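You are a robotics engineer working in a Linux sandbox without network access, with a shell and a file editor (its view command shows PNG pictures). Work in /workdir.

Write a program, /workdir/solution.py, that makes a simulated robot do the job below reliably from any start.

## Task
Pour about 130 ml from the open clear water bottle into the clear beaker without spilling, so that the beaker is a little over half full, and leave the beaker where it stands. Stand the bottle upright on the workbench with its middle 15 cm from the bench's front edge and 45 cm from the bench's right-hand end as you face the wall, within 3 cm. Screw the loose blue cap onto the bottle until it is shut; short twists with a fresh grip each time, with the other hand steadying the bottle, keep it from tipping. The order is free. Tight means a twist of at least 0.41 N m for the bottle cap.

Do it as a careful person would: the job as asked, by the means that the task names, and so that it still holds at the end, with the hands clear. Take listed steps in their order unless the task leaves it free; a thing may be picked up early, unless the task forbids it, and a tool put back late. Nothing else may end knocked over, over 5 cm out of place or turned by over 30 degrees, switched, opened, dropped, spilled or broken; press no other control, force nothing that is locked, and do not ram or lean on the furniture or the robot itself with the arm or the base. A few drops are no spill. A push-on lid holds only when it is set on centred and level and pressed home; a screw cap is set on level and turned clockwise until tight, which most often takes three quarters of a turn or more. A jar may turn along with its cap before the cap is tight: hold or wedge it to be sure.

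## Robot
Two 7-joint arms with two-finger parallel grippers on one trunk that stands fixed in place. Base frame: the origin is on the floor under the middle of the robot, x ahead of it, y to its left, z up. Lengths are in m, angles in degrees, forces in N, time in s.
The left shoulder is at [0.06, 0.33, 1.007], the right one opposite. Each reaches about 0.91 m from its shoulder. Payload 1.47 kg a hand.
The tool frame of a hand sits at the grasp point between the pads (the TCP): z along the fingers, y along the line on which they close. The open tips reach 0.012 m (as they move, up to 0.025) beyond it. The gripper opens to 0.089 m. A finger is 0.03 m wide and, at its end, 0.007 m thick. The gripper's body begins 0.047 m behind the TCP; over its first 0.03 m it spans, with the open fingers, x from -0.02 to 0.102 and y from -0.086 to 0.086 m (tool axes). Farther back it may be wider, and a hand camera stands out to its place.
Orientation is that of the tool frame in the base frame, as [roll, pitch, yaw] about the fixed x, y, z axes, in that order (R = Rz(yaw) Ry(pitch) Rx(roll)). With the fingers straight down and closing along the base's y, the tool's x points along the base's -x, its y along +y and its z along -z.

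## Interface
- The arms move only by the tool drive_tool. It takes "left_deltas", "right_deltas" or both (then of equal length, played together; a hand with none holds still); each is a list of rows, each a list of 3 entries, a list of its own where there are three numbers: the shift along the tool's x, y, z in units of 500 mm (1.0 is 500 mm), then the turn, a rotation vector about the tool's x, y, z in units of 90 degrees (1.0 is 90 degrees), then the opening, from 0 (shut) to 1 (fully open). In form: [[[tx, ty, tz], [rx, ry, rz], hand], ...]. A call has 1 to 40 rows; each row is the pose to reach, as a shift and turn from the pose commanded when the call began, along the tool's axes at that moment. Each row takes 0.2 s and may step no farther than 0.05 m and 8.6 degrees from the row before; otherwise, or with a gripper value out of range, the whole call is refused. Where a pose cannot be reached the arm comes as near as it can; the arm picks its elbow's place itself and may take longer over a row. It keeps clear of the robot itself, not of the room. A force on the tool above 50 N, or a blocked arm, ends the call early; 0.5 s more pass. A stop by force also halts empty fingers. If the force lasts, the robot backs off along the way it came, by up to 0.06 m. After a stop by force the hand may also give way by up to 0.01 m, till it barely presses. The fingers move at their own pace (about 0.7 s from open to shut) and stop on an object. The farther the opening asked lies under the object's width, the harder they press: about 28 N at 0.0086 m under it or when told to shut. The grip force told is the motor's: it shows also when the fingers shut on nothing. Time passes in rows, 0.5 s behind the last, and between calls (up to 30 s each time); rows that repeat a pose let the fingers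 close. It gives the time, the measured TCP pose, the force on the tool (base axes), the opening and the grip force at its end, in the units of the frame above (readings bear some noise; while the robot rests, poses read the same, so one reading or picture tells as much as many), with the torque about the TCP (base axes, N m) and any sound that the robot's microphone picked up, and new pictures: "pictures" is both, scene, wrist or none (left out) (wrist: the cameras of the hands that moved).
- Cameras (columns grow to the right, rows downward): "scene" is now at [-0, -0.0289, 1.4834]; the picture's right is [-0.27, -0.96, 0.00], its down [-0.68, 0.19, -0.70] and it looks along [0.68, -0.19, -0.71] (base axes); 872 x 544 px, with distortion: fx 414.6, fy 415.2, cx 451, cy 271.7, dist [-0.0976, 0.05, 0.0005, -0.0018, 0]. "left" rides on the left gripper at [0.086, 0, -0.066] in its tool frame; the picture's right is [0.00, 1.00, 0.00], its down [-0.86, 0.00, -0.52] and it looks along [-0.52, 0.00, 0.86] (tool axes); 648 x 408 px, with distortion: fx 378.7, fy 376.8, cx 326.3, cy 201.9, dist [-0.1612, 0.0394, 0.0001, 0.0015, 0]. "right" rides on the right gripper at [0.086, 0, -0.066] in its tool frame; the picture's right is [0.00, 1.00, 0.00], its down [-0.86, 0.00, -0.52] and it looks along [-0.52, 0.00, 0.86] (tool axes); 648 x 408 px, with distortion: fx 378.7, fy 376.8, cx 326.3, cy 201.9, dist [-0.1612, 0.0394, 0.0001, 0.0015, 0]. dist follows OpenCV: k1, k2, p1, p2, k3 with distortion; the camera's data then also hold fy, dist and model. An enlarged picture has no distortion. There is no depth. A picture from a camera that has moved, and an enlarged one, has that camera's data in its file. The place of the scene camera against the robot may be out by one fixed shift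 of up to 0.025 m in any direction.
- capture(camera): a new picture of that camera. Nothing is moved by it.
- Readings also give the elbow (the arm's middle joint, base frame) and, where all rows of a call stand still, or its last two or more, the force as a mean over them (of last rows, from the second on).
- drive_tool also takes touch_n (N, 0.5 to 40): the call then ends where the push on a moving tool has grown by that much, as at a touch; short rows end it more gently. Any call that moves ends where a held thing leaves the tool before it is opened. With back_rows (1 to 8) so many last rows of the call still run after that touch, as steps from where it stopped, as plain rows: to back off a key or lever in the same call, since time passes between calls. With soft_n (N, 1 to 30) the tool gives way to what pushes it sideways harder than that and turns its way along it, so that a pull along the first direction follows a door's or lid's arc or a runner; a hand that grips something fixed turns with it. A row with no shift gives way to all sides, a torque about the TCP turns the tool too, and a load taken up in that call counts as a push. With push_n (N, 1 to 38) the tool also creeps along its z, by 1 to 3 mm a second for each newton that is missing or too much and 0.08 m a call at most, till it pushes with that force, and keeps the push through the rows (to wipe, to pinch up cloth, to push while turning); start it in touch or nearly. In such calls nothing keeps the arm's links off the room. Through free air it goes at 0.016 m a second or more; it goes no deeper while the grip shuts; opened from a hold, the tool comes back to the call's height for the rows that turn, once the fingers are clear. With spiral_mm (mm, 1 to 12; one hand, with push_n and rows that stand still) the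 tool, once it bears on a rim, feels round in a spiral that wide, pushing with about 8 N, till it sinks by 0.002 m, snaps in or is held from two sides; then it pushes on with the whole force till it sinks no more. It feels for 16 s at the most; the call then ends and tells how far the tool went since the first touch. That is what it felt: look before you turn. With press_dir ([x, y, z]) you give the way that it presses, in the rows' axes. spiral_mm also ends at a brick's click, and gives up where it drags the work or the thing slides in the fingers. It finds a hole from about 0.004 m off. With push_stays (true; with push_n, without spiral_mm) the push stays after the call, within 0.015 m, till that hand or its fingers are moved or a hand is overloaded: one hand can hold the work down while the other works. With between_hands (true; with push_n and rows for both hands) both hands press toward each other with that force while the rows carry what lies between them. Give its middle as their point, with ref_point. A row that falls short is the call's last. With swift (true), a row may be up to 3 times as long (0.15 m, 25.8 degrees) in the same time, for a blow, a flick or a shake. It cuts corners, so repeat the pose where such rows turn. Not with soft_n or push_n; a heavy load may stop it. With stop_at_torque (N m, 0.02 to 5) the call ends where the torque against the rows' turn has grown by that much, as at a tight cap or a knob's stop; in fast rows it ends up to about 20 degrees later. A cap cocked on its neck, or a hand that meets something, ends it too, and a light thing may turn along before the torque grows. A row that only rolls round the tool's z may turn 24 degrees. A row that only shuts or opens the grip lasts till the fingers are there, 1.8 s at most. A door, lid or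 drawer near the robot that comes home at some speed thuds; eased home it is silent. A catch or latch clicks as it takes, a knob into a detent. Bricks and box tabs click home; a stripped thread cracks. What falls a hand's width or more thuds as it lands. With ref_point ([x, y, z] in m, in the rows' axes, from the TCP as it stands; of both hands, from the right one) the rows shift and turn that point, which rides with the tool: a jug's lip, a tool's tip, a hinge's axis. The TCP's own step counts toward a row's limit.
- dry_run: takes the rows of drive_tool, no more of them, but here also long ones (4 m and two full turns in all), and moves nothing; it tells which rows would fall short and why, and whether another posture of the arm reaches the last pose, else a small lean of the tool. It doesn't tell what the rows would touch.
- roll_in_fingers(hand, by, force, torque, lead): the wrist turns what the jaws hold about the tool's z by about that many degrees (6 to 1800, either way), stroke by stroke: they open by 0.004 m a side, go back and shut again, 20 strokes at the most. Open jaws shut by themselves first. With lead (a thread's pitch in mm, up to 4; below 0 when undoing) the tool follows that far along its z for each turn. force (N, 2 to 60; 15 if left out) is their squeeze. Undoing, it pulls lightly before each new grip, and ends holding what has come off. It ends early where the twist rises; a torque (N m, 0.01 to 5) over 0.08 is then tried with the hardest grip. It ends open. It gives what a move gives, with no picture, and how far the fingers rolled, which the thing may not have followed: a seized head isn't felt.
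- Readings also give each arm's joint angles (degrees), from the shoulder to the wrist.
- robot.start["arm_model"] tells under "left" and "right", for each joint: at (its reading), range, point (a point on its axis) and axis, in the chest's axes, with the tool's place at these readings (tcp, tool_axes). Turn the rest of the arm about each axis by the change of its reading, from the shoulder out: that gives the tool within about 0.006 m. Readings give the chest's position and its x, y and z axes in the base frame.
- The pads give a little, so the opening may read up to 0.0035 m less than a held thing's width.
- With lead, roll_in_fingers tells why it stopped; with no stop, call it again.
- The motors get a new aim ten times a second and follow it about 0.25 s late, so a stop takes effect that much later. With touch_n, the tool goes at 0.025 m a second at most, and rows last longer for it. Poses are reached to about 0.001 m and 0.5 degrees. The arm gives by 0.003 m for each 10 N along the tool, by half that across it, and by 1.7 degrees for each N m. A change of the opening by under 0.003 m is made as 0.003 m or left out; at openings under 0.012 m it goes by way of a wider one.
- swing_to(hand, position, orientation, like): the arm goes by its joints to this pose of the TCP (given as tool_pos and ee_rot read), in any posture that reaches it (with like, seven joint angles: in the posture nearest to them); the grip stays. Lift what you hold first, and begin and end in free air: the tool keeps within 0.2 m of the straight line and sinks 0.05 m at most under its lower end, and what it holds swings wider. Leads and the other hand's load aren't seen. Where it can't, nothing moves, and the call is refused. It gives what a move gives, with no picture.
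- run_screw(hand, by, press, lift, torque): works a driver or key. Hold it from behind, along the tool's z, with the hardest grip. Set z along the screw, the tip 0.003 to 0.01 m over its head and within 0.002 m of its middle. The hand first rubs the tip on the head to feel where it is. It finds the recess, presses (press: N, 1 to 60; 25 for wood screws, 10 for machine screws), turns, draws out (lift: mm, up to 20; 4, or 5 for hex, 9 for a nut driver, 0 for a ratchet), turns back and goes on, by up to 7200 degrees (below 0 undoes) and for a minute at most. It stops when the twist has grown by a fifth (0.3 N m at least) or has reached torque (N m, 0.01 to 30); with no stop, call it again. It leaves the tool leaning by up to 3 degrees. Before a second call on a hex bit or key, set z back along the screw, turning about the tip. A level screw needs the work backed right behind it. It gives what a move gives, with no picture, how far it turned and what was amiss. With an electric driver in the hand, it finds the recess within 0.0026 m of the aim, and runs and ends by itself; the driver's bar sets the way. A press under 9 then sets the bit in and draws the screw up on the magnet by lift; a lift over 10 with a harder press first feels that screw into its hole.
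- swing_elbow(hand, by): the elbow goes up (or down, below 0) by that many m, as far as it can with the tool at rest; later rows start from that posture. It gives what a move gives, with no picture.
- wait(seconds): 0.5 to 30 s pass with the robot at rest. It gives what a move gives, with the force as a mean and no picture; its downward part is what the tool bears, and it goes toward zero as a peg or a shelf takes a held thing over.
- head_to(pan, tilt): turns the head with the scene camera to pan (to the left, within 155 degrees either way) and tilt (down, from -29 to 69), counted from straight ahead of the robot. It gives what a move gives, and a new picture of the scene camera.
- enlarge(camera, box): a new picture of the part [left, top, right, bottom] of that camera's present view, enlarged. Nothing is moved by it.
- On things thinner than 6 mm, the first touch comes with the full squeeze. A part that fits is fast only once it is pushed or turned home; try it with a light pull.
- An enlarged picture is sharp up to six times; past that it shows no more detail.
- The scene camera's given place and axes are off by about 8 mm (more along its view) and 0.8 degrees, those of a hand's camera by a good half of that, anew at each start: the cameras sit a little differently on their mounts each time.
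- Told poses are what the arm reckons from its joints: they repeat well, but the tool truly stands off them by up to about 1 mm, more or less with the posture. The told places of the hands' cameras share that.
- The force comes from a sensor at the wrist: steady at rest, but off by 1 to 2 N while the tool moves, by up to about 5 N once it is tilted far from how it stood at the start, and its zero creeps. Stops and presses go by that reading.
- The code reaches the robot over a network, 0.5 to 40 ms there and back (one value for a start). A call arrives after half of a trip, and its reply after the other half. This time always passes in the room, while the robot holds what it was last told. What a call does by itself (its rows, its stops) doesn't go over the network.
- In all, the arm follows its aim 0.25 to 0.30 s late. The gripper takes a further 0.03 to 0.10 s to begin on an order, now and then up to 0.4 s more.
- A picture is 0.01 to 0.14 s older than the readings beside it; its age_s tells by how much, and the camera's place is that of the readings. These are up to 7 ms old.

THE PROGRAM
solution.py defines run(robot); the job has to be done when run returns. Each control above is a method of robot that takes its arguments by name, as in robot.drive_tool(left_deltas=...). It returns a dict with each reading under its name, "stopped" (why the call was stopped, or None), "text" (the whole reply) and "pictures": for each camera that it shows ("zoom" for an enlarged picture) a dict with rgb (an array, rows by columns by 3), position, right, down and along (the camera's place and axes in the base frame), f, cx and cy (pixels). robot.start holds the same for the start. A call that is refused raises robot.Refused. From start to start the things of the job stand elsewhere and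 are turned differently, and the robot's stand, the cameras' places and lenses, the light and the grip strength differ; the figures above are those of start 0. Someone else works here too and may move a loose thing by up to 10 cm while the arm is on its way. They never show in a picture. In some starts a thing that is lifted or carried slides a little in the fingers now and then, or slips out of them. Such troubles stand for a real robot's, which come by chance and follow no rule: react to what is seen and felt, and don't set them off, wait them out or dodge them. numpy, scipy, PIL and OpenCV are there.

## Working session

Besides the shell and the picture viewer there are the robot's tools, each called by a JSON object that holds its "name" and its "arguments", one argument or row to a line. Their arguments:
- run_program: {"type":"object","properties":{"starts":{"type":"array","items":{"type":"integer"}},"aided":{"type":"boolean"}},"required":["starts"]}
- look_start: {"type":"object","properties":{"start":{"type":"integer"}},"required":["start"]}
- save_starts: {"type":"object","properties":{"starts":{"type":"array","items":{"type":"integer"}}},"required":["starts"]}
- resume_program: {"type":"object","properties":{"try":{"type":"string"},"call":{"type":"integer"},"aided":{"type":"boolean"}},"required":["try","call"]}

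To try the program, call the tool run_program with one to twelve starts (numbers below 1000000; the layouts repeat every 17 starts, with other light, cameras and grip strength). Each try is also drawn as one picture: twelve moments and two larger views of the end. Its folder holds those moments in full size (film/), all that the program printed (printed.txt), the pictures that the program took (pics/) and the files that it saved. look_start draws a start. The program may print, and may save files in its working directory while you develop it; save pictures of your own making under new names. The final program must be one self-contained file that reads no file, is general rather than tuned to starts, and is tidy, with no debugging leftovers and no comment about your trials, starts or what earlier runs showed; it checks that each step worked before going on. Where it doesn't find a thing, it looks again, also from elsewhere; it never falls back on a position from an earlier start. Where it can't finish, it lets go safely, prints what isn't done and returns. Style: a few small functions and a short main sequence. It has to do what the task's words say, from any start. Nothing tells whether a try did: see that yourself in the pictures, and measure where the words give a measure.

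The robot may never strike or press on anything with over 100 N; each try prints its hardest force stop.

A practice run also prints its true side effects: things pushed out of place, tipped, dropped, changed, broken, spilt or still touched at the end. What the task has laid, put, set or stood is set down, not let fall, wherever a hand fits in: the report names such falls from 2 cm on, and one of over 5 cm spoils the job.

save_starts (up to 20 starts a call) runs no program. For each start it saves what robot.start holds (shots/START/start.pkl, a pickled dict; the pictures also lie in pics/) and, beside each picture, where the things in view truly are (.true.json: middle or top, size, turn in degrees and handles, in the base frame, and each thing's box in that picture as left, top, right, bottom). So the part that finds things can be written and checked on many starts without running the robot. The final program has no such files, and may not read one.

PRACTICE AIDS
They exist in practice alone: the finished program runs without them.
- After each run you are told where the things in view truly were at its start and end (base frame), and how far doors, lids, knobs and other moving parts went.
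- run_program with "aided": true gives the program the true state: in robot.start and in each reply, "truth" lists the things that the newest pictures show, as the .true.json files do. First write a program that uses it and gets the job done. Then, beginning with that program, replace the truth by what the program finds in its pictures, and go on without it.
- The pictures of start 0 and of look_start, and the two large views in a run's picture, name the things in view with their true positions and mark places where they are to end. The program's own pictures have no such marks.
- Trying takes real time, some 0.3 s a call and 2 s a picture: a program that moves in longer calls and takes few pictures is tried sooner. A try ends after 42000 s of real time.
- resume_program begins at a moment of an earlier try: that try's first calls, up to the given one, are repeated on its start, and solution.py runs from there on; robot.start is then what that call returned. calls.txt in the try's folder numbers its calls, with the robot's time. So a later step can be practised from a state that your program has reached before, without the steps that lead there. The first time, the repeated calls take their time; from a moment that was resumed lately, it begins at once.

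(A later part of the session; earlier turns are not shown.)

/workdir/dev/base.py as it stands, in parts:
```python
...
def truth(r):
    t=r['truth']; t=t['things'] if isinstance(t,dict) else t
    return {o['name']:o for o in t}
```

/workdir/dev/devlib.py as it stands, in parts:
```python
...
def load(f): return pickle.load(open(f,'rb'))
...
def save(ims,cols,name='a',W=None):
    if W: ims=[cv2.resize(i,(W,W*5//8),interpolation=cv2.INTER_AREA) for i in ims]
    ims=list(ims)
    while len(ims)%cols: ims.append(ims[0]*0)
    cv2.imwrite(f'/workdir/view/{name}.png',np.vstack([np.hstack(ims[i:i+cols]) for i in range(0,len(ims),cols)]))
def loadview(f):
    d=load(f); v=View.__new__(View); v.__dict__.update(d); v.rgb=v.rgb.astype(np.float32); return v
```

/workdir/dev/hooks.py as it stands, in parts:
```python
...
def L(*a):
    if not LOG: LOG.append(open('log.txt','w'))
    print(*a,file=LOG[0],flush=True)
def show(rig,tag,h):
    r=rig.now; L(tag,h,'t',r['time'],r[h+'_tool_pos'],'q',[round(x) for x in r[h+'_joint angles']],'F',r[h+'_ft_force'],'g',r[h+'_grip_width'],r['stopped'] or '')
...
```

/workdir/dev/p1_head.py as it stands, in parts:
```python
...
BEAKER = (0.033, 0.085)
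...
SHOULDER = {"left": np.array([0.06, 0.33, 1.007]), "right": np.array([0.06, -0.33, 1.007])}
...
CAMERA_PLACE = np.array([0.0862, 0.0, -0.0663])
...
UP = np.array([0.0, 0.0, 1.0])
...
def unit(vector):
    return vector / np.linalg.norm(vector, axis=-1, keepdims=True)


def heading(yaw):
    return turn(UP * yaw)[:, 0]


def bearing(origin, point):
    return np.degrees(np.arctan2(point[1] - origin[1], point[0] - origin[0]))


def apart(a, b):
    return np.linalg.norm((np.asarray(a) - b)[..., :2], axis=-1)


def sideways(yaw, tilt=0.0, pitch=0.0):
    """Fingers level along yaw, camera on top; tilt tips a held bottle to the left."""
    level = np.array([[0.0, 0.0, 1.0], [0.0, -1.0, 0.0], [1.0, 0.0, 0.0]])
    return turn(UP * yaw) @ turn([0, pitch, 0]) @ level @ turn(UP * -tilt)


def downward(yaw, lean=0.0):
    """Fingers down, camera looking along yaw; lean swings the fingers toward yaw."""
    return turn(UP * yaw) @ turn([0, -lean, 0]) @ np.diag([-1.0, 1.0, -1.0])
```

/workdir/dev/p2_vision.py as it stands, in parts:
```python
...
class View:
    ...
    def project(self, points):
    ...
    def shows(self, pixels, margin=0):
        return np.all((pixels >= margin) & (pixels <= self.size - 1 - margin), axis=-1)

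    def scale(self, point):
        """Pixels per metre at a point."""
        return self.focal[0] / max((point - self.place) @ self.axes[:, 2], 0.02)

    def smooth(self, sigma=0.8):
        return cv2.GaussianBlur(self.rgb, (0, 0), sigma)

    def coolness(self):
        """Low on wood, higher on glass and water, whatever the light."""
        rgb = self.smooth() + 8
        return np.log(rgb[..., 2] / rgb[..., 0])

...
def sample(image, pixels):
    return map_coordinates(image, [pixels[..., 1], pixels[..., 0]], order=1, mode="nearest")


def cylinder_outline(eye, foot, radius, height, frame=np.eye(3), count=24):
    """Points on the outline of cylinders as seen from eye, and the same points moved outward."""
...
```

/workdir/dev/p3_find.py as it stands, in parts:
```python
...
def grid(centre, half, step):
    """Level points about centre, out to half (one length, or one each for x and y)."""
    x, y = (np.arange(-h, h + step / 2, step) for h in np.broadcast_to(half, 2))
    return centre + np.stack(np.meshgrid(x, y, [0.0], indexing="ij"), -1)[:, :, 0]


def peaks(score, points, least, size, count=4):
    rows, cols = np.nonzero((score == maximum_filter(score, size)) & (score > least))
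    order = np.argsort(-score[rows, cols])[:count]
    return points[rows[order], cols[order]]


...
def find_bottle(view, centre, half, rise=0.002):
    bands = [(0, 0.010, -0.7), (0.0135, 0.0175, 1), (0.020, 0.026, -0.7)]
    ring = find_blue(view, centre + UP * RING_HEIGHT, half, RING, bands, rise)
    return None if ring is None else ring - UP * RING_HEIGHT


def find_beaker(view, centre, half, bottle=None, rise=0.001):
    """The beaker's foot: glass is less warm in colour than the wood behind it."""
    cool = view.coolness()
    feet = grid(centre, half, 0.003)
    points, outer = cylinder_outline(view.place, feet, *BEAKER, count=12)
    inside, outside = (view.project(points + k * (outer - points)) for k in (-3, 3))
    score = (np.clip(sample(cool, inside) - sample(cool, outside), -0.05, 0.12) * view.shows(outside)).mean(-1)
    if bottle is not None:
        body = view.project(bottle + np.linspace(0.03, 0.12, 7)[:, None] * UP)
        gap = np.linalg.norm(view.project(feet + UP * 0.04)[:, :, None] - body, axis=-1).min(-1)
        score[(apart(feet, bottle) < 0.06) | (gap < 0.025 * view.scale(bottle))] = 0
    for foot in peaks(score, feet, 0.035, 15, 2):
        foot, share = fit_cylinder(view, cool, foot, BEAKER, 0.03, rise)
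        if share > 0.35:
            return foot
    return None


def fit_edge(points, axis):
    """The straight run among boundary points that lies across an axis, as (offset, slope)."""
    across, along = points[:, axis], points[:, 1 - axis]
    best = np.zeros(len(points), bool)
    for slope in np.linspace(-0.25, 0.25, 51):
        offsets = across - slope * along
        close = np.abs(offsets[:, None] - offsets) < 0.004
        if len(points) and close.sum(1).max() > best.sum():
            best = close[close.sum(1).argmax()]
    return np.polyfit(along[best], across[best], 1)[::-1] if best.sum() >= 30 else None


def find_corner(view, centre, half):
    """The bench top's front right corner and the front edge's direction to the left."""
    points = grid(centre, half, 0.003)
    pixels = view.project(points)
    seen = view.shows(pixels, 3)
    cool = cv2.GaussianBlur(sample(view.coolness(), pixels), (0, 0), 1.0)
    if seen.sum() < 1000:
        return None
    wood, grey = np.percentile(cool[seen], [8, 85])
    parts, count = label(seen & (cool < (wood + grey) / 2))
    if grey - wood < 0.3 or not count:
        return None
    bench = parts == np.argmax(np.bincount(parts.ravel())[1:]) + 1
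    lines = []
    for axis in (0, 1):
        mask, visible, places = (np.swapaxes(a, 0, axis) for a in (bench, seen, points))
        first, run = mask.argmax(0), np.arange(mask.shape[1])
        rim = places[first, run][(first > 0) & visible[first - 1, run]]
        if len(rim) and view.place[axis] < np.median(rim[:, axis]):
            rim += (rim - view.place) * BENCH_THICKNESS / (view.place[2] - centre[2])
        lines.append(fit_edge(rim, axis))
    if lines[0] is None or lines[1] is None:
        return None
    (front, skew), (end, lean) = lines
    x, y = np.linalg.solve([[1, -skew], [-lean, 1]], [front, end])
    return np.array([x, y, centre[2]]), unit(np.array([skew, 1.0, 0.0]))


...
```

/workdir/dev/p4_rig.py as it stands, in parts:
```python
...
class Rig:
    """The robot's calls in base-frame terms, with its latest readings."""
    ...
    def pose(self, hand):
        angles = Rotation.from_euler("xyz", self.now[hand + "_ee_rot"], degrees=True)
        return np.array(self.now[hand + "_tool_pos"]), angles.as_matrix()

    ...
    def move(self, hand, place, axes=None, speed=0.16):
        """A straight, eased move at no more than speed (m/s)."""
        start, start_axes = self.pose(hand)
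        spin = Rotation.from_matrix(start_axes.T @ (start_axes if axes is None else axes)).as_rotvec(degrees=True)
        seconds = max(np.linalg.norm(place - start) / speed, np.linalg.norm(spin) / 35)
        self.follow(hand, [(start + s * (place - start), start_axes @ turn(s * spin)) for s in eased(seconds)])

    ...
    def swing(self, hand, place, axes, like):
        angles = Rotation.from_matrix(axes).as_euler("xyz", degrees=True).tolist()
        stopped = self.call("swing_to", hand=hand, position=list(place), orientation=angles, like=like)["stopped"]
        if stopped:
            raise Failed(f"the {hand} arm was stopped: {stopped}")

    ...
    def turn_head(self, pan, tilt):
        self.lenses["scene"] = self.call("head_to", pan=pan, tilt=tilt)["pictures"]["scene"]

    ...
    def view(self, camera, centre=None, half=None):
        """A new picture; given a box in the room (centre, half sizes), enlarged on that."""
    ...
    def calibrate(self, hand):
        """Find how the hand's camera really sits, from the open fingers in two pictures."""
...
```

```bash
cd /workdir; cat dev/hooks.py dev/s_survey.py dev/devlib.py dev/t_find.py dev/mont.py dev/kin.py
```

```text
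# ---- development hooks
import pickle
np.set_printoptions(precision=4,suppress=True,linewidth=200)
LOG=[]
def L(*a):
    if not LOG: LOG.append(open('log.txt','w'))
    print(*a,file=LOG[0],flush=True)
def show(rig,tag,h):
    r=rig.now; L(tag,h,'t',r['time'],r[h+'_tool_pos'],'q',[round(x) for x in r[h+'_joint angles']],'F',r[h+'_ft_force'],'g',r[h+'_grip_width'],r['stopped'] or '')
_view=Rig.view; COUNT=[0]
def view(self,camera,*a,**k):
    v=_view(self,camera,*a,**k); COUNT[0]+=1
    import sys
    tag=getattr(self,'tag',None) or sys._getframe(1).f_code.co_name
    d=dict(v.__dict__); d['rgb']=v.rgb.astype(np.uint8); d['r']={k:x for k,x in self.now.items() if k not in('pictures','arm_model','text')}; d['truth']=getattr(self,'truth',None); d['args']=a; d['mount']=self.mount
    pickle.dump(d,open(f'{COUNT[0]:03d}_{camera}_{tag}.pkl','wb')); return v
Rig.view=view
def run(robot):
    rig=Rig(robot); T={o['name']:np.array(o['centre']) for o in robot.start['truth']}
    b=T['water bottle']*[1,1,0]+UP*.85; k=T['beaker']*[1,1,0]+UP*.85; w=T['workbench']; corner=np.array([w[0]-.4,w[1]-.99,.85])
    rig.truth=dict(bottle=b,beaker=k,corner=corner,cap=corner+[.14,.57,0])
    rig.swing('right',[0.40,-0.38,1.14],sideways(-20),[20,-10,5,150,-140,45,140])
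    rig.swing('left',[0.45,0.40,1.2],downward(-60),[0,10,0,90,0,80,100])
    L([rig.calibrate(h) for h in SHOULDER],[(rig.mount[h][0]-CAMERA_PLACE)*1000 for h in SHOULDER])
    rig.turn_head(0,42)
    rig.tag='all'; rig.view('scene')
    rig.tag='areaR'; rig.view('scene',corner+[.17,.2,.08],np.array([.17,.24,.09]))
    rig.tag='areaL'; rig.view('scene',corner+[.17,.55,.0],np.array([.17,.24,.02]))
    rig.move('right',corner+[-0.1,0.0,0.27],sideways(-10,0,25)); show(rig,'corner','right'); rig.tag='corner'; rig.view('right')
    yaw=bearing(SHOULDER['right'],k)-25
    rig.move('right',k-0.13*heading(yaw)+UP*0.24,sideways(yaw,0,15)); show(rig,'beaker','right'); rig.tag='beaker'; rig.view('right',k+UP*.04,0.07)
    yaw=bearing(SHOULDER['right'],b)-25
    rig.move('right',b-0.14*heading(yaw)+UP*0.17,sideways(yaw)); show(rig,'b1','right'); rig.tag='b1'; rig.view('right')
    rig.move('right',b-0.06*heading(yaw)+UP*0.15,sideways(yaw)); show(rig,'b2','right'); rig.tag='b2'; rig.view('right')
    rig.move('right',b-0.14*heading(yaw)+UP*0.17,sideways(yaw)); rig.move('right',np.array([0.40,-0.38,1.14]),sideways(-20))
    R=downward(-65,34); eye=k+UP*(0.045+0.127+0.08)-0.29*heading(-65)
    rig.move('left',eye-R@CAMERA_PLACE,R); show(rig,'watch','left'); rig.tag='watch'; rig.view('left',k+UP*.04,0.07)
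import sys,glob,pickle,os,time
src=''.join(open(f).read() for f in sorted(glob.glob('/workdir/dev/p[0-9]_*.py')))
exec(compile(src,'sol','exec'))
np.set_printoptions(precision=2,suppress=True,linewidth=220)
def load(f): return pickle.load(open(f,'rb'))
def toolpose(r,h): return np.array(r[h+'_tool_pos']),Rotation.from_euler('xyz',r[h+'_ee_rot'],degrees=True).as_matrix()
def handview(c,h,mount):
    p,_=toolpose(c['r'],h); R=np.c_[c['right'],c['down'],c['along']]@CAMERA_AXES.T
    return View(c,p+R@mount[0],R@mount[1])
def plain(c): return View(c,np.array(c['position']),np.c_[c['right'],c['down'],c['along']])
def draw(view,pts,im=None,col=(0,255,0)):
    im=view.rgb[:,:,::-1].astype(np.uint8).copy() if im is None else im
    for u in view.project(pts).reshape(-1,2): cv2.circle(im,tuple(np.round(u*4).astype(int)),3,col,-1,cv2.LINE_AA,2)
    return im
def save(ims,cols,name='a',W=None):
    if W: ims=[cv2.resize(i,(W,W*5//8),interpolation=cv2.INTER_AREA) for i in ims]
    ims=list(ims)
    while len(ims)%cols: ims.append(ims[0]*0)
    cv2.imwrite(f'/workdir/view/{name}.png',np.vstack([np.hstack(ims[i:i+cols]) for i in range(0,len(ims),cols)]))
def loadview(f):
    d=load(f); v=View.__new__(View); v.__dict__.update(d); v.rgb=v.rgb.astype(np.float32); return v
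from devlib import *
np.set_printoptions(precision=1)
def e(a,b): return 'NONE' if a is None else str((a-b)*1000).replace(' ',',').replace(',,',',').replace(',,',',')
for d in sorted(glob.glob('/workdir/runs/006_*')):
    V={os.path.basename(f)[:-4].split('_')[2]:loadview(f) for f in glob.glob(d+'/*.pkl')}
    if not V: continue
    T=V['all'].truth; o=[d[-2:]]; t=time.time()
    c=find_corner(V['all'],np.array([0.7,-0.15,.85]),(0.4,0.6)); o+=['C',e(c and c[0],T['corner'])]; c0=c[0] if c else T['corner']
    c=find_corner(V['corner'],c0+[.1,.1,0],(0.25,0.3)); o+=[e(c and c[0],T['corner']),c and round(c[1][0]*450,1)]
    b=find_bottle(V['areaR'],c0+[.17,.22,0],(.17,.22),0.01); o+=['B',e(b,T['bottle'])]
    for k in('b1','b2'): o+=[e(find_bottle(V[k],T['bottle']+[.01,.01,0],0.08,0.004),T['bottle'])]
    o+=['\n    K',e(find_beaker(V['areaR'],c0+[.17,.22,0],(.17,.22),b),T['beaker'])]
    for k in('beaker','watch'):
        if k in V: o+=[e(find_beaker(V[k],T['beaker']+[.01,.01,0],0.05,T['bottle']),T['beaker'])]
    o+=['cap',e(find_cap(V['areaL'],c0+[.17,.55,0],(.17,.22),0.01),T['cap']),round(time.time()-t,1)]
    print(*o)
import cv2,numpy as np,pickle,glob,sys,os
d=sys.argv[1]; keys=sys.argv[2].split(','); cols=int(sys.argv[3]) if len(sys.argv)>3 else 3; W=int(sys.argv[4]) if len(sys.argv)>4 else 400
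ims=[]
for k in keys:
    for f in sorted(glob.glob(f'{d}/{k}*.pkl')):
        im=cv2.resize(pickle.load(open(f,'rb'))['rgb'][:,:,::-1],(W,W*5//8),interpolation=cv2.INTER_AREA); cv2.putText(im,os.path.basename(f)[:-4],(5,16),0,0.5,(0,255,255),1); ims.append(im)
while len(ims)%cols: ims.append(ims[0]*0)
cv2.imwrite('/workdir/view/a.png',np.vstack([np.hstack(ims[i:i+cols]) for i in range(0,len(ims),cols)]))
import numpy as np, pickle
from scipy.spatial.transform import Rotation as Rot
from scipy.optimize import least_squares
class Arm:
    def __init__(s, start, hand):
        m=start['arm_model'][hand]
        s.at=np.array(m['at']); s.rng=np.array(m['range'])
        c=np.array(start['chest position']); A=np.array(start['chest axes']).T
        s.pt=np.array(m['point'])@A.T+c; s.ax=np.array(m['axis'])@A.T
        s.ax/=np.linalg.norm(s.ax,axis=1)[:,None]
        s.tcp=A@np.array(m['tcp'])+c; s.R0=Rot.from_matrix(A@np.array(m['tool_axes']).T).as_matrix()
    def fk(s,q):
        R=np.eye(3); t=np.zeros(3); pts=[];axs=[]
        for i in range(7):
            pts.append(R@s.pt[i]+t); axs.append(R@s.ax[i])
            Ri=Rot.from_rotvec(s.ax[i]*np.radians(q[i]-s.at[i])).as_matrix()
            t=R@(s.pt[i]-Ri@s.pt[i])+t; R=R@Ri
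        return R@s.tcp+t, R@s.R0, np.array(pts), np.array(axs)
    def ik(s,p,R,q0,w=1e-3):
        def f(q):
            pp,RR,_,_=s.fk(q)
            return np.r_[(pp-p)*100,Rot.from_matrix(RR@R.T).as_rotvec()*30,w*(q-q0)]
        r=least_squares(f,np.clip(q0,s.rng[:,0]+3,s.rng[:,1]-3),bounds=(s.rng[:,0]+2,s.rng[:,1]-2))
        return r.x,np.linalg.norm(r.fun[:6])
def side(yaw,pitch=0,roll=0):
    B=np.array([[0,0,1],[0,-1,0],[1,0,0.]])
    return Rot.from_euler('z',yaw,degrees=True).as_matrix()@Rot.from_euler('y',pitch,degrees=True).as_matrix()@B@Rot.from_euler('z',roll,degrees=True).as_matrix()
```

```bash
cd /workdir; ls runs/006_start21; cat > /tmp/m.py <<'E'
import sys; sys.path.insert(0,'/workdir/dev')
from devlib import *
ims=[]
for d in ['21','28']:
    for k in ['all','areaR']:
        v=loadview(glob.glob(f'/workdir/runs/006_start{d}/*_{k}.pkl')[0]); print(v.rgb.shape)
        ims.append(v.rgb[:,:,::-1].astype(np.uint8))
save(ims,2,W=700)
E
python3 /tmp/m.py
```

```text
001_scene_all.pkl
002_scene_areaR.pkl
003_scene_areaL.pkl
004_right_corner.pkl
005_right_beaker.pkl
006_right_b1.pkl
007_right_b2.pkl
calls.txt
film
film.png
log.txt
pics
printed.txt
solution.py
(544, 872, 3)
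(545, 872, 3)
(544, 872, 3)
(545, 872, 3)
```

View /workdir/view/a.png

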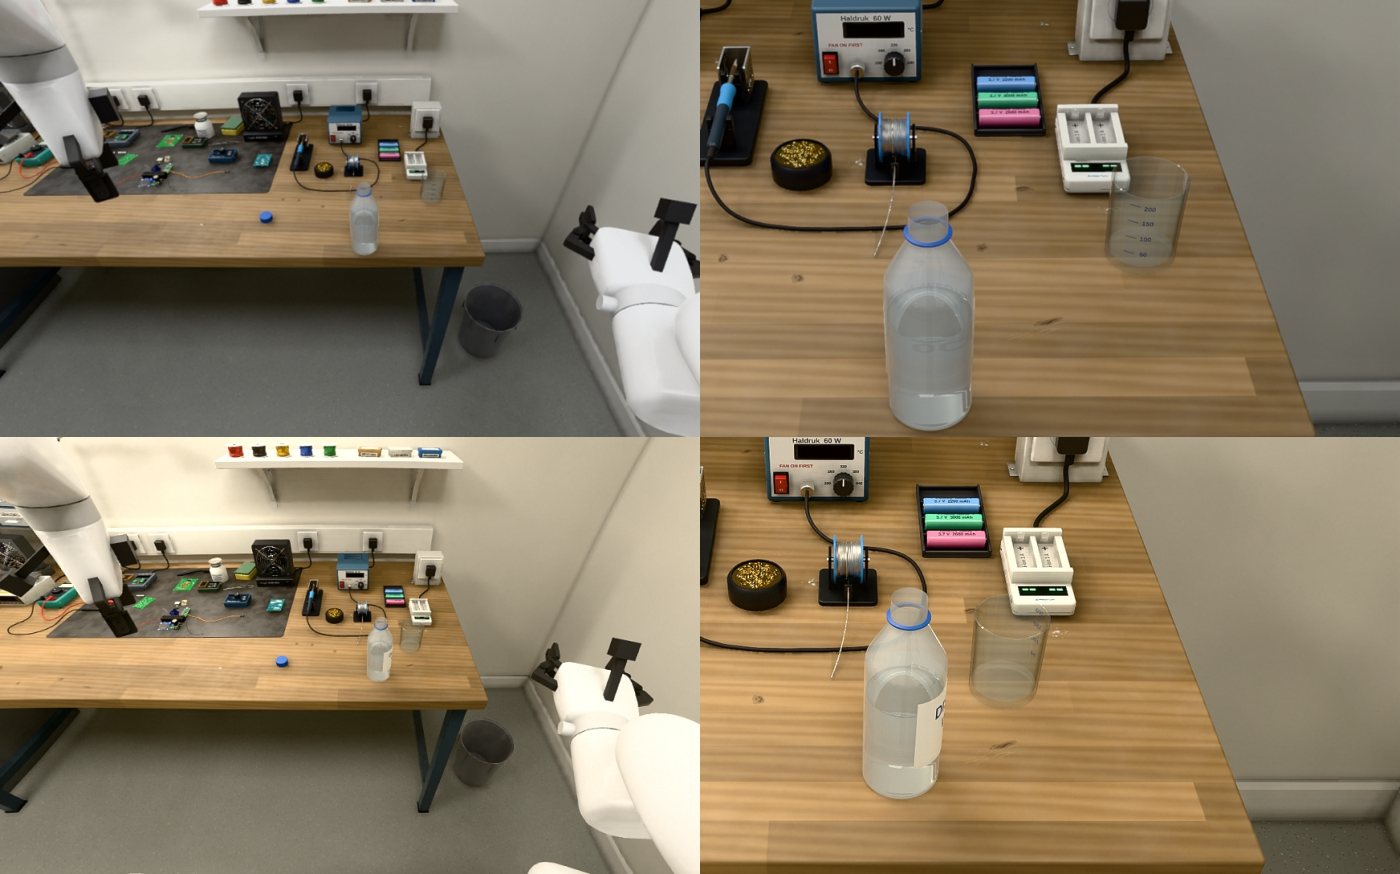

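```bash
cd /workdir; cat > /tmp/m.py <<'E'
import sys; sys.path.insert(0,'/workdir/dev')
from devlib import *
ims=[]
def g(c): 
    lo=np.percentile(c,20); return cv2.cvtColor(np.clip((c-lo+.15)*300,0,255).astype(np.uint8),cv2.COLOR_GRAY2BGR)
for d,k in [('21','all'),('28','areaR'),('22','beaker'),('31','beaker'),('23','watch'),('24','watch')]:
    fs=glob.glob(f'/workdir/runs/006_start{d}/*_{k}.pkl')
    if not fs: print('no',d,k); continue
    v=loadview(fs[0]); print(v.rgb.shape)
    im=v.rgb[:,:,::-1].astype(np.uint8)
    ims+=[im,g(v.coolness())]
save(ims,4,W=420)
E
python3 /tmp/m.py
```

```text
(544, 872, 3)
(545, 872, 3)
(411, 648, 3)
(411, 648, 3)
(411, 648, 3)
(411, 648, 3)
```

View /workdir/view/a.png

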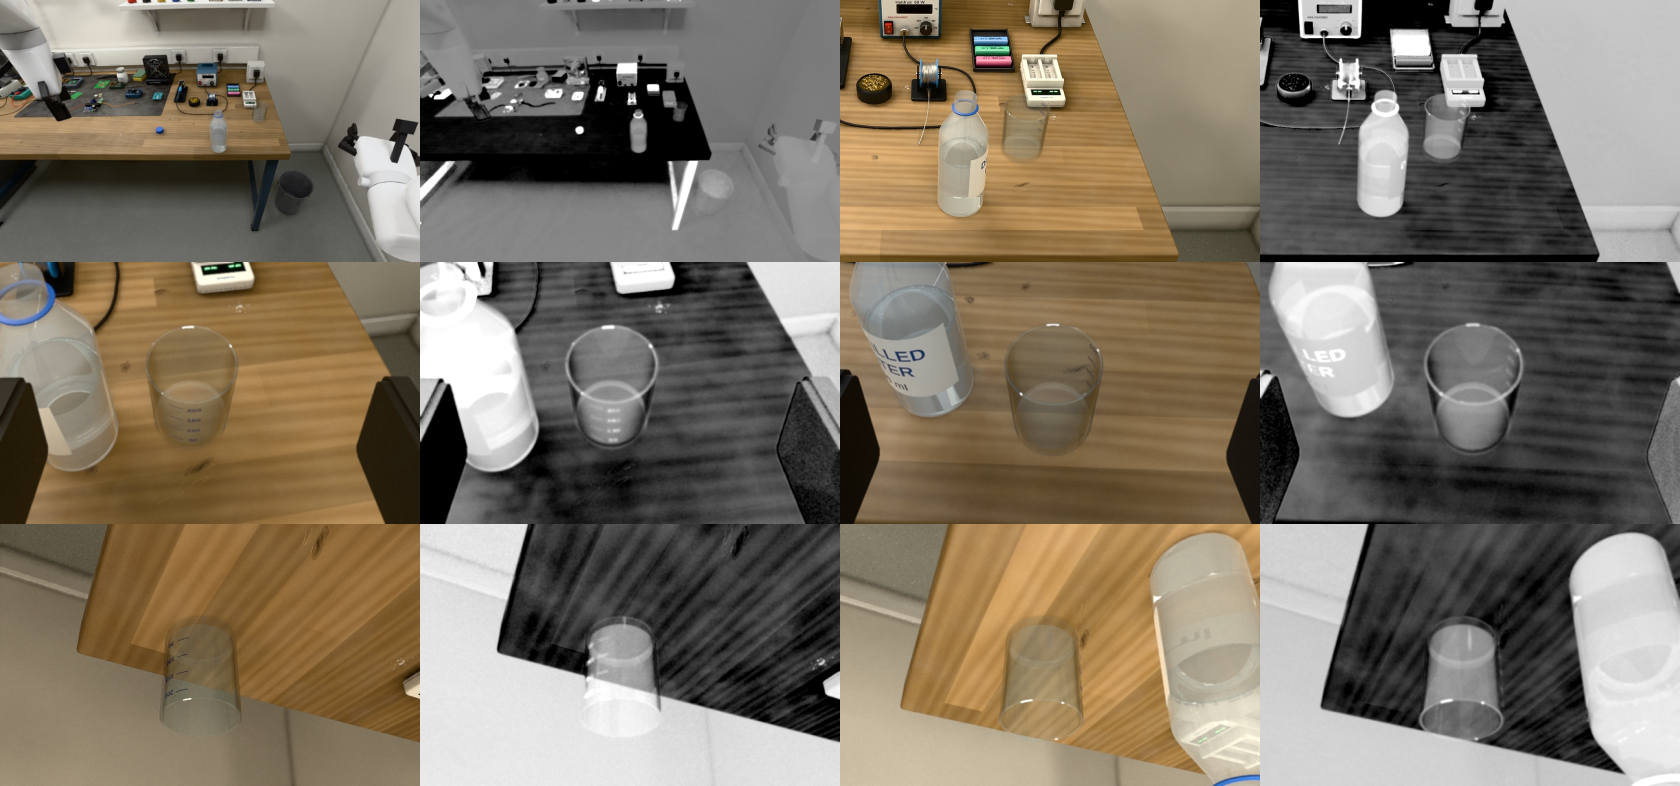

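```bash
cd /workdir; cat > /tmp/m.py <<'E'
import sys; sys.path.insert(0,'/workdir/dev')
from devlib import *
ims=[]
def g(c): 
    lo=np.percentile(c,20); return cv2.cvtColor(np.clip((c-lo+.1)*450,0,255).astype(np.uint8),cv2.COLOR_GRAY2BGR)
for d,k in [('22','beaker'),('31','beaker'),('24','watch'),('28','areaR'),('21','areaR'),('23','watch')]:
    v=loadview(glob.glob(f'/workdir/runs/006_start{d}/*_{k}.pkl')[0])
    b=v.truth['beaker']
    if k=='areaR':
        f=find_bottle(v,v.truth['bottle'],0.05,0.0005); b=b+(f-v.truth['bottle'])*[1,1,0]
    im=g(v.coolness()); c=v.project(b+UP*.042); s=v.scale(b)*0.065
    M=np.array([[200/s,0,200-c[0]*200/s],[0,200/s,200-c[1]*200/s]]); im=cv2.warpAffine(im,M,(400,400),flags=cv2.INTER_CUBIC)
    pts=np.r_[cylinder_outline(v.place,b,0.0317,0.085,count=8)[0],cylinder_outline(v.place,b+UP*.085,0.0317,0.0001,count=8)[0]]
    for u in v.project(pts): cv2.circle(im,tuple(np.round((M@np.r_[u,1])*4).astype(int)),5,(0,0,255),-1,cv2.LINE_AA,2)
    ims.append(im)
save(ims,3)
E
python3 /tmp/m.py
```

```text
(no output)
```

View /workdir/view/a.png

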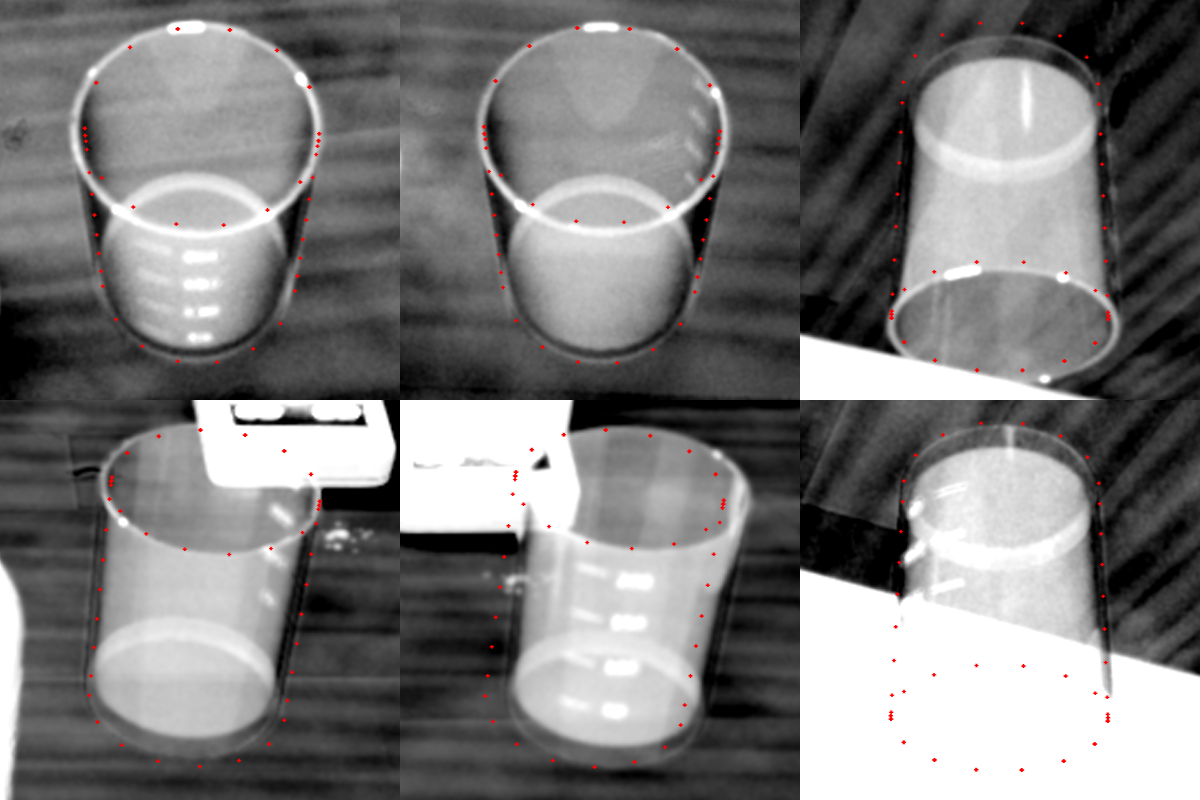

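```bash
cd /workdir; python3 - <<'E'
import re
s=open('dev/p3_find.py').read()
a=s.index('def find_beaker'); b=s.index('def fit_edge')
new='''def beaker_match(view, cool, feet, count):
    """How well beakers at these feet match: a cool line for the rim, and a cool inside."""
    def across(foot, shape, steps):
        points, outer = cylinder_outline(view.place, foot, *shape, count=count)
        pixels = [view.project(points + step * (outer - points)) for step in steps]
        return [sample(cool, p) for p in pixels], view.shows(pixels[-1])

    (within, on, beyond), seen = across(feet + UP * BEAKER[1], (BEAKER[0], 0.0001), (-2.2, 0, 2.2))
    rim = np.clip(on - 0.7 * np.maximum(within, beyond) - 0.3 * np.minimum(within, beyond), -0.03, 0.08) * seen
    (within, beyond), seen = across(feet + UP * 0.005, (0.0295, 0.07), (-1.8, 1.8))
    inside = np.delete(np.clip(within - beyond, -0.04, 0.1) * seen, np.s_[count:2 * count], -1)
    return rim.mean(-1) + 0.7 * inside.mean(-1)


def find_beaker(view, centre, half, bottle=None, rise=0.004):
    """The beaker's foot: glass is less warm in colour than the wood behind it."""
    cool = view.coolness()
    feet = grid(centre, half, 0.003)
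    score = beaker_match(view, cv2.GaussianBlur(cool, (0, 0), 0.0007 * view.scale(centre)), feet, 10)
    if bottle is not None:
        score[apart(feet, bottle) < 0.06] = 0
    best, found = 0.03, None
    for foot in peaks(score, feet, 0.01, 9):
        for step in (1, 0.5, 0.2):
            near = foot + np.mgrid[-3:4, -3:4, -2:3].reshape(3, -1).T * step * [0.0015, 0.0015, rise / 2]
            match = beaker_match(view, cool, near, 24) - 0.001 * ((near[:, 2] - centre[2]) / rise) ** 2
            foot = near[match.argmax()]
        DBG.append(match.max())
        if match.max() > best:
            best, found = match.max(), foot
    return found


'''
s=s[:a]+new+s[b:]
s=s.replace("parts, count = label(seen & (cool < (wood + grey) / 2))","""warm = seen & (cool < (wood + grey) / 2)
    light = sample(view.smooth()[..., 0], pixels)
    parts, count = label(warm & (light > 0.3 * np.percentile(light[warm], 75)))""")
open('dev/p3_find.py','w').write(s)
E
cat > dev/t_find.py <<'E'
from devlib import *
import devlib
np.set_printoptions(precision=1)
DBG=devlib.DBG=[]
def e(a,b): return 'NONE' if a is None else '(%.0f %.0f %.0f)'%tuple((a-b)*1000)
def dbg():
    s=' '.join('%.0f'%(x*1000) for x in sorted(DBG)[::-1][:2]); DBG.clear(); return '['+s+']'
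for d in sorted(glob.glob('/workdir/runs/006_*')):
    V={os.path.basename(f)[:-4].split('_')[2]:loadview(f) for f in glob.glob(d+'/*.pkl')}
    if not V: continue
    T=V['all'].truth; o=[d[-2:]]; t=time.time()
    c=find_corner(V['all'],np.array([0.7,-0.15,.85]),(0.4,0.6)); o+=['C',e(c and c[0],T['corner'])]; c0=c[0] if c else T['corner']
    c=find_corner(V['corner'],c0+[.1,.1,0],(0.25,0.3)); o+=[e(c and c[0],T['corner']),c and round(c[1][0]*450,1)]
    b=find_bottle(V['areaR'],c0+[.17,.22,0],(.17,.22),0.01); o+=['B',e(b,T['bottle'])]
    o+=['K',e(find_beaker(V['areaR'],c0+[.17,.22,0],(.17,.22),b,0.01),T['beaker']),dbg()]
    for k in('beaker','watch'):
        if k in V: o+=[e(find_beaker(V[k],T['beaker']+[.01,.01,0],0.12,T['bottle']),T['beaker']),dbg()]
    print(*o,round(time.time()-t,1))
E
cd dev; python3 t_find.py
```

```text
17 C (4 -26 0) (4 -3 0) -1.7 B (2 -25 -7) K (-1 -27 0) [121 50] (2 -1 -4) [106 40] (-1 -5 -3) [77 25] 1.3
21 C (-20 -18 0) (2 1 0) -0.5 B (-19 -14 -0) K (-20 -19 0) [109 45] (2 1 -6) [112 53] 1.0
22 C (8 15 0) (1 -3 0) 0.9 B (11 10 -6) K (3 11 -1) [133 47] (3 1 -6) [112 34] (3 -5 -1) [75 61] 1.2
23 C (-12 -2 0) (-0 -2 0) 0.9 B (-6 -9 -8) K (-11 -9 -5) [106 47] (2 -0 -6) [117 52] (2 -5 -4) [85 40] 1.1
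24 C (5 20 0) (-2 -3 0) -0.0 B (11 12 -6) K (3 13 -2) [123 52] (0 1 -6) [114 43] (3 -4 0) [138 32] 1.3
25 C (12 23 0) (0 -4 0) -0.0 B (12 22 -0) K (15 21 -5) [144 55] (15 0 -1) [54 34] (2 -3 -1) [130 45] 1.2
28 C (-4 10 0) (3 -1 0) 0.6 B (-2 3 -6) K (2 3 -7) [115 54] (2 0 -3) [110 40] (2 -3 -3) [139 74] 1.2
31 C (-0 18 0) (1 -1 0) -1.1 B (13 8 -18) K (0 9 -8) [107 57] (12 0 -2) [55 32] (0 -4 -3) [148 41] 1.3
```

```bash
cd /workdir/dev; cat > /tmp/m.py <<'E'
import sys; sys.path.insert(0,'/workdir/dev')
from devlib import *
from scipy.optimize import minimize
np.set_printoptions(precision=1)
def match(view,cool,foot,P,part):
    def across(foot, shape, steps):
        points, outer = cylinder_outline(view.place, foot, *shape, count=24)
        return [sample(cool, view.project(points + step * (outer - points))) for step in steps]
    if part==0:
        within, on, beyond = across(foot + UP * 0.085, (P, 0.0001), (-2.2, 0, 2.2))
        return np.clip(on - 0.7 * np.maximum(within, beyond) - 0.3 * np.minimum(within, beyond), -0.03, 0.12).mean(-1)
    within, beyond = across(foot + UP * 0.005, (P, 0.07), (-1.8, 1.8))
    return np.delete(np.clip(within - beyond, -0.04, 0.2), np.s_[24:48], -1).mean(-1)
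for f in sorted(glob.glob('/workdir/runs/006_*/*_beaker.pkl')+glob.glob('/workdir/runs/006_*/*_watch.pkl'),key=lambda s:s[-8:]):
    v=loadview(f); cool=v.coolness(); b=v.truth['beaker']; al=unit(b+UP*.04-v.place); s=unit(np.cross(al,UP)); u=np.cross(s,al)
    g=np.mgrid[-20:21,-20:21].reshape(2,-1).T*0.0003; feet=b+g[:,:1]*s+g[:,1:]*u; o=[]
    for part,rs in((0,np.arange(.031,.0345,.0002)),(1,np.arange(.0275,.032,.0003))):
        sc=np.array([match(v,cool,feet,r,part) for r in rs]); i,j=np.unravel_index(sc.argmax(),sc.shape); o+=['r%.1f'%(rs[i]*1000),g[j]*1000,'%.3f'%sc.max()]
    print(f[-28:],'el %.0f d %.2f'%(np.degrees(np.arcsin(-al[2])),np.linalg.norm(b+UP*.04-v.place)),*o)
E
python3 /tmp/m.py
```

```text
start25/005_right_beaker.pkl el 60 d 0.34 r32.8 [ 1.2 -0.6] 0.101 r27.5 [ 0.9 -0.3] 0.132
start23/005_right_beaker.pkl el 60 d 0.35 r32.6 [-0.3 -2.1] 0.118 r27.5 [-0.3 -1.5] 0.135
start24/005_right_beaker.pkl el 61 d 0.34 r32.6 [-0.9 -3.9] 0.118 r27.5 [-0.6 -3.6] 0.128
start17/005_right_beaker.pkl el 61 d 0.34 r33.0 [0.6 0. ] 0.109 r27.5 [1.2 0.9] 0.127
start28/005_right_beaker.pkl el 60 d 0.34 r33.2 [-0.3  0.3] 0.114 r27.5 [-0.6  0.3] 0.118
start22/005_right_beaker.pkl el 61 d 0.35 r33.0 [-1.2 -0.9] 0.115 r27.5 [-1.8 -0.3] 0.131
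start31/005_right_beaker.pkl el 60 d 0.34 r32.8 [ 0.6 -1.2] 0.108 r27.5 [ 0.3 -0.6] 0.135
start21/005_right_beaker.pkl el 60 d 0.35 r32.8 [-2.1 -1.8] 0.113 r27.5 [-2.1 -1.8] 0.123
6_start25/008_left_watch.pkl el 36 d 0.36 r33.0 [-1.2  1.2] 0.093 r30.5 [-0.6  5.1] 0.189
6_start23/008_left_watch.pkl el 35 d 0.36 r32.6 [ 0.3 -0.9] 0.020 r28.7 [0.  1.2] 0.185
6_start24/008_left_watch.pkl el 37 d 0.36 r33.0 [-0.9  2.7] 0.094 r29.0 [-1.2  5.1] 0.199
6_start17/008_left_watch.pkl el 36 d 0.36 r32.6 [ 3.3 -0.9] 0.016 r29.6 [2.7 2.1] 0.170
6_start28/008_left_watch.pkl el 37 d 0.36 r32.6 [ 0.  -0.6] 0.093 r29.3 [0.  1.8] 0.195
6_start22/008_left_watch.pkl el 36 d 0.37 r33.0 [-0.3  2.4] 0.065 r27.8 [1.2 5.4] 0.085
6_start31/008_left_watch.pkl el 36 d 0.35 r32.8 [ 1.2 -0.6] 0.105 r29.9 [1.2 3.3] 0.200
```

```bash
cd /workdir/dev; python3 - <<'E'
import pickle,numpy as np,json,glob
np.set_printoptions(precision=3,suppress=True,linewidth=200)
for i in range(17):
    s=pickle.load(open(f'/workdir/shots/{i}/start.pkl','rb'))
    if i==0: print(s['arm_model']['right']['range']); print(np.array(s['arm_model']['right']['point']))
    t=json.load(open(glob.glob(f'/workdir/shots/{i}/pics/*scene*.true.json')[0]))
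    T={o['name']:o for o in (t if isinstance(t,list) else t['things'])}
    w=T['workbench']['centre']
    print(i,'R',s['right_tool_pos'],[round(x) for x in s['right_ee_rot']],'L',s['left_tool_pos'],'corner %.2f %.2f'%(w[0]-.4,w[1]-.99),'b',T.get('water bottle',{}).get('centre',[0,0])[:2],'k',T.get('beaker',{}).get('centre',[0,0])[:2])
E
cat ../runs/006_start18/printed.txt | tail -3; cat ../runs/006_start22/log.txt
```

```text
[[-175.0, 175.0], [-116.0, 118.0], [-175.0, 175.0], [-3.0, 181.0], [-175.0, 175.0], [-95.0, 178.0], [-175.0, 175.0]]
[[ 0.06  -0.33   0.   ]
 [ 0.06  -0.33   0.   ]
 [ 0.023 -0.358  0.289]
 [ 0.064 -0.326  0.298]
 [ 0.322 -0.127  0.428]
 [ 0.322 -0.127  0.428]
 [ 0.383 -0.081  0.331]]
0 R [0.383, -0.0812, 1.1882] [180, 0, -180] L [0.3421, 0.1908, 1.2712] corner 0.55 -0.29 b [0.599, 0.051] k [0.607, -0.21]
1 R [0.3368, -0.2002, 1.172] [180, 0, 180] L [0.3632, 0.1465, 1.2124] corner 0.50 -0.39 b [0.593, -0.046] k [0.62, -0.341]
2 R [0.3772, -0.1057, 1.2212] [-180, 0, 180] L [0.2958, 0.125, 1.2627] corner 0.55 -0.34 b [0.682, 0.008] k [0.647, -0.109]
3 R [0.3743, -0.1155, 1.1848] [-180, 0, 180] L [0.3588, 0.1572, 1.1757] corner 0.55 -0.39 b [0.612, -0.022] k [0.608, -0.163]
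4 R [0.3703, -0.127, 1.2278] [-180, 0, -180] L [0.3421, 0.1904, 1.2759] corner 0.60 -0.29 b [0.637, 0.009] k [0.827, -0.184]
5 R [0.3529, -0.1702, 1.2468] [-180, 0, 180] L [0.3548, 0.1659, 1.1861] corner 0.50 -0.34 b [0.676, -0.047] k [0.679, -0.143]
6 R [0.3077, -0.0911, 1.2557] [-180, 0, -180] L [0.3541, 0.1684, 1.2343] corner 0.55 -0.34 b [0.673, 0.037] k [0.651, -0.269]
7 R [0.3729, -0.1214, 1.2262] [180, 0, 180] L [0.3303, 0.2103, 1.1888] corner 0.60 -0.29 b [0.769, 0.007] k [0.7, -0.11]
8 R [0.3109, -0.0768, 1.2681] [-180, 0, 180] L [0.348, 0.1797, 1.2654] corner 0.55 -0.29 b [0.711, 0.081] k [0.597, 0.008]
9 R [0.3742, -0.1148, 1.1979] [180, 0, 180] L [0.3022, 0.1054, 1.2638] corner 0.50 -0.34 b [0.548, 0.002] k [0.669, -0.281]
10 R [0.3612, -0.1502, 1.1957] [-180, 0, -180] L [0.3647, 0.1414, 1.1967] corner 0.50 -0.29 b [0.577, 0.016] k [0.723, -0.22]
11 R [0.3491, -0.179, 1.2138] [180, 0, 180] L [0.3637, 0.146, 1.1855] corner 0.55 -0.34 b [0.648, -0.049] k [0.762, -0.151]
12 R [0.3429, -0.189, 1.26] [-180, 0, 180] L [0.3597, 0.1552, 1.2598] corner 0.55 -0.39 b [0.592, -0.069] k [0.603, -0.229]
13 R [0.2982, -0.1182, 1.2636] [180, 0, 180] L [0.4012, 0.2306, 1.1727] corner 0.55 -0.34 b [0.613, -0.03] k [0.75, -0.158]
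14 R [0.3115, -0.0752, 1.2515] [180, 0, 180] L [0.3216, 0.223, 1.2594] corner 0.50 -0.29 b [0.612, 0.031] k [0.583, -0.072]
15 R [0.3726, -0.1198, 1.1817] [180, 0, 180] L [0.3379, 0.198, 1.2179] corner 0.55 -0.34 b [0.728, 0.005] k [0.633, -0.193]
16 R [0.3053, -0.0973, 1.2582] [180, 0, 180] L [0.3287, 0.2129, 1.2105] corner 0.55 -0.29 b [0.663, 0.074] k [0.633, -0.19]
Refused: it found no way there; nothing moved
[np.True_, np.True_] [array([ 2.387 ,  1.6079, -7.6025]), array([ 3.666 , -3.375 , -1.5837])]
corner right t 15.4 [0.3997, -0.3405, 1.1203] q [-32, -56, 10, 147, -138, -28, 143] F [0.3, -0.1, 0.7] g 0.0889 
beaker right t 18.6 [0.5513, -0.1239, 1.09] q [-62, -62, 64, 127, -105, -18, 157] F [0.0, -0.1, 0.8] g 0.0889 
b1 right t 20.2 [0.5355, -0.0463, 1.0198] q [-49, -33, 90, 136, -118, 38, 165] F [0.4, -0.2, 1.2] g 0.0889 
b2 right t 21.6 [0.6164, -0.0458, 1.0002] q [-79, -33, 111, 123, -127, 40, 170] F [0.4, 0.2, 0.8] g 0.0889 
watch left t 31.8 [0.6038, 0.0219, 1.0939] q [6, 10, 19, 96, 24, 51, 128] F [-0.7, 0.3, 0.1] g 0.0889 
```

```bash
cd /workdir; cat > dev/s_test.py <<'E'
def run(robot):
    rig=Rig(robot); T={o['name']:np.array(o['centre']) for o in robot.start['truth']}
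    b=T['water bottle']*[1,1,0]+UP*.85; k=T['beaker']*[1,1,0]+UP*.85; w=T['workbench']; corner=np.array([w[0]-.4,w[1]-.99,.85])
    rig.truth=dict(bottle=b,beaker=k,corner=corner,cap=corner+[.14,.57,0])
    rig.swing('left',[0.42,0.42,1.2],downward(-60),[0,10,0,90,0,80,100]); show(rig,'park','left')
    if abs(b[0]-.711)<.003:
        rig.turn_head(0,25)
        rig.move('right',np.array([.5,-.03,1.22]),downward(0)); rig.tag='wide'; rig.view('scene',np.array([.5,-.03,1.33]),np.array([.01,.15,.15]))
        rig.move('right',np.array([.5,-.03,1.22]),downward(-90)); rig.tag='thick'; rig.view('scene',np.array([.5,-.03,1.33]),np.array([.01,.15,.15]))
    rig.move('right',np.array([.38,-.48,1.15]),downward(-70)); show(rig,'park','right')
    L([rig.calibrate(h) for h in SHOULDER],[(rig.mount[h][0]-CAMERA_PLACE)*1000 for h in SHOULDER])
    rig.turn_head(0,42); rig.tag='all'; rig.view('scene')
    rig.move('right',corner+[-0.08,0.12,0.30],downward(-45)); show(rig,'corner','right'); rig.tag='corner'; v=rig.view('right')
    c=find_corner(v,corner+[.1,.1,0],(0.25,0.3)); L('corner',c and (c[0]-corner)*1000,c and c[1]*450)
    rig.swing('right',[0.48,-0.15,1.14],sideways(-5),[30,10,5,135,-150,55,150]); show(rig,'side','right')
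    rig.tag='all2'; rig.view('scene')
    for rel in (-60,-50,-40,-30,-20,-10,0):
        R=sideways(bearing(SHOULDER['right'],b)+rel); p,A=rig.pose('right')
        r=robot.dry_run(right_deltas=[[(A.T@(b+UP*.095-p)/.5).tolist(),(Rotation.from_matrix(A.T@R).as_rotvec(degrees=True)/90).tolist(),1.0]])
        L(rel,r['text'][:230], [x for x in r if x not in robot.start] if rel==0 else '')
    yaw=bearing(SHOULDER['right'],b)-25
    rig.move('right',b-0.12*heading(yaw)+UP*0.17,sideways(yaw)); show(rig,'b1','right'); rig.tag='b1'; rig.view('right')
E
cd dev; cat p1_head.py p2_vision.py p3_find.py p4_rig.py hooks.py s_test.py > ../solution.py
```

```text
(no output)
```

{"name": "run_program", "arguments": {
  "starts": [25,18,21],
  "aided": true
}}

```text
start 25: the program ran to its end; ended at 35 s after 24 calls; force stops 0; side effects: none; picture: runs/007_start25/film.png
truly, at the start (base frame, m): water bottle middle [0.711, 0.081, 0.944], turned -55.0 degrees; beaker middle [0.597, 0.008, 0.893], turned -131.0 degrees; workbench middle [0.95, 0.7, 0.425], turned -90.0 degrees
truly, at the end (base frame, m): water bottle middle [0.711, 0.081, 0.944], turned -55.0 degrees; beaker middle [0.597, 0.008, 0.893], turned -131.0 degrees; workbench middle [0.95, 0.7, 0.425], turned -90.0 degrees; bottle cap middle [0.69, 0.28, 0.858], turned -90.0 degrees; solder wire middle [0.888, 0.048, 0.876]; iron cord middle [0.902, 0.068, 0.857]; solder spool middle [0.92, 0.045, 0.888], turned to -0.0 degrees (shut 0.0, open 360.0); brass tip cleaner middle [0.91, 0.14, 0.863], turned -90.0 degrees; solder reel stand middle [0.92, 0.045, 0.874], turned -90.0 degrees; soldering iron middle [0.979, 0.225, 0.891], turned 0.0 degrees; cell charger middle [0.93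, -0.155, 0.868], turned -90.0 degrees
truly, parts that move: solder spool turns from 0 (shut) to 360 (open) degrees: -0 at the start, -0 to -0 on the way, -0 at the end

start 18: the program ran to its end; ended at 22 s after 19 calls; force stops 0; side effects: none; picture: runs/007_start18/film.png
truly, at the start (base frame, m): water bottle middle [0.593, -0.046, 0.944], turned 149.0 degrees; beaker middle [0.62, -0.341, 0.893], turned 40.0 degrees; workbench middle [0.9, 0.6, 0.425], turned -90.0 degrees
truly, at the end (base frame, m): water bottle middle [0.593, -0.046, 0.944], turned 149.0 degrees; beaker middle [0.62, -0.341, 0.893], turned 40.0 degrees; workbench middle [0.9, 0.6, 0.425], turned -90.0 degrees; bottle cap middle [0.64, 0.18, 0.858], turned -90.0 degrees; solder wire middle [0.838, -0.052, 0.876]; iron cord middle [0.852, -0.032, 0.857]; solder spool middle [0.87, -0.055, 0.888], turned to -0.0 degrees (shut 0.0, open 360.0); brass tip cleaner middle [0.86, 0.04, 0.863], turned -90.0 degrees; solder reel stand middle [0.87, -0.055, 0.874], turned -90.0 degrees
truly, parts that move: solder spool turns from 0 (shut) to 360 (open) degrees: -0 at the start, -0 to -0 on the way, -0 at the end

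start 21: the program ran to its end; ended at 23 s after 19 calls; force stops 0; side effects: none; picture: runs/007_start21/film.png
truly, at the start (base frame, m): water bottle middle [0.637, 0.009, 0.944], turned 95.0 degrees; beaker middle [0.827, -0.184, 0.893], turned -106.0 degrees; workbench middle [1.0, 0.7, 0.425], turned -90.0 degrees
truly, at the end (base frame, m): water bottle middle [0.637, 0.009, 0.944], turned 95.0 degrees; beaker middle [0.827, -0.184, 0.893], turned -106.0 degrees; workbench middle [1.0, 0.7, 0.425], turned -90.0 degrees; bottle cap middle [0.74, 0.28, 0.858], turned -90.0 degrees; solder wire middle [0.938, 0.048, 0.876]
```

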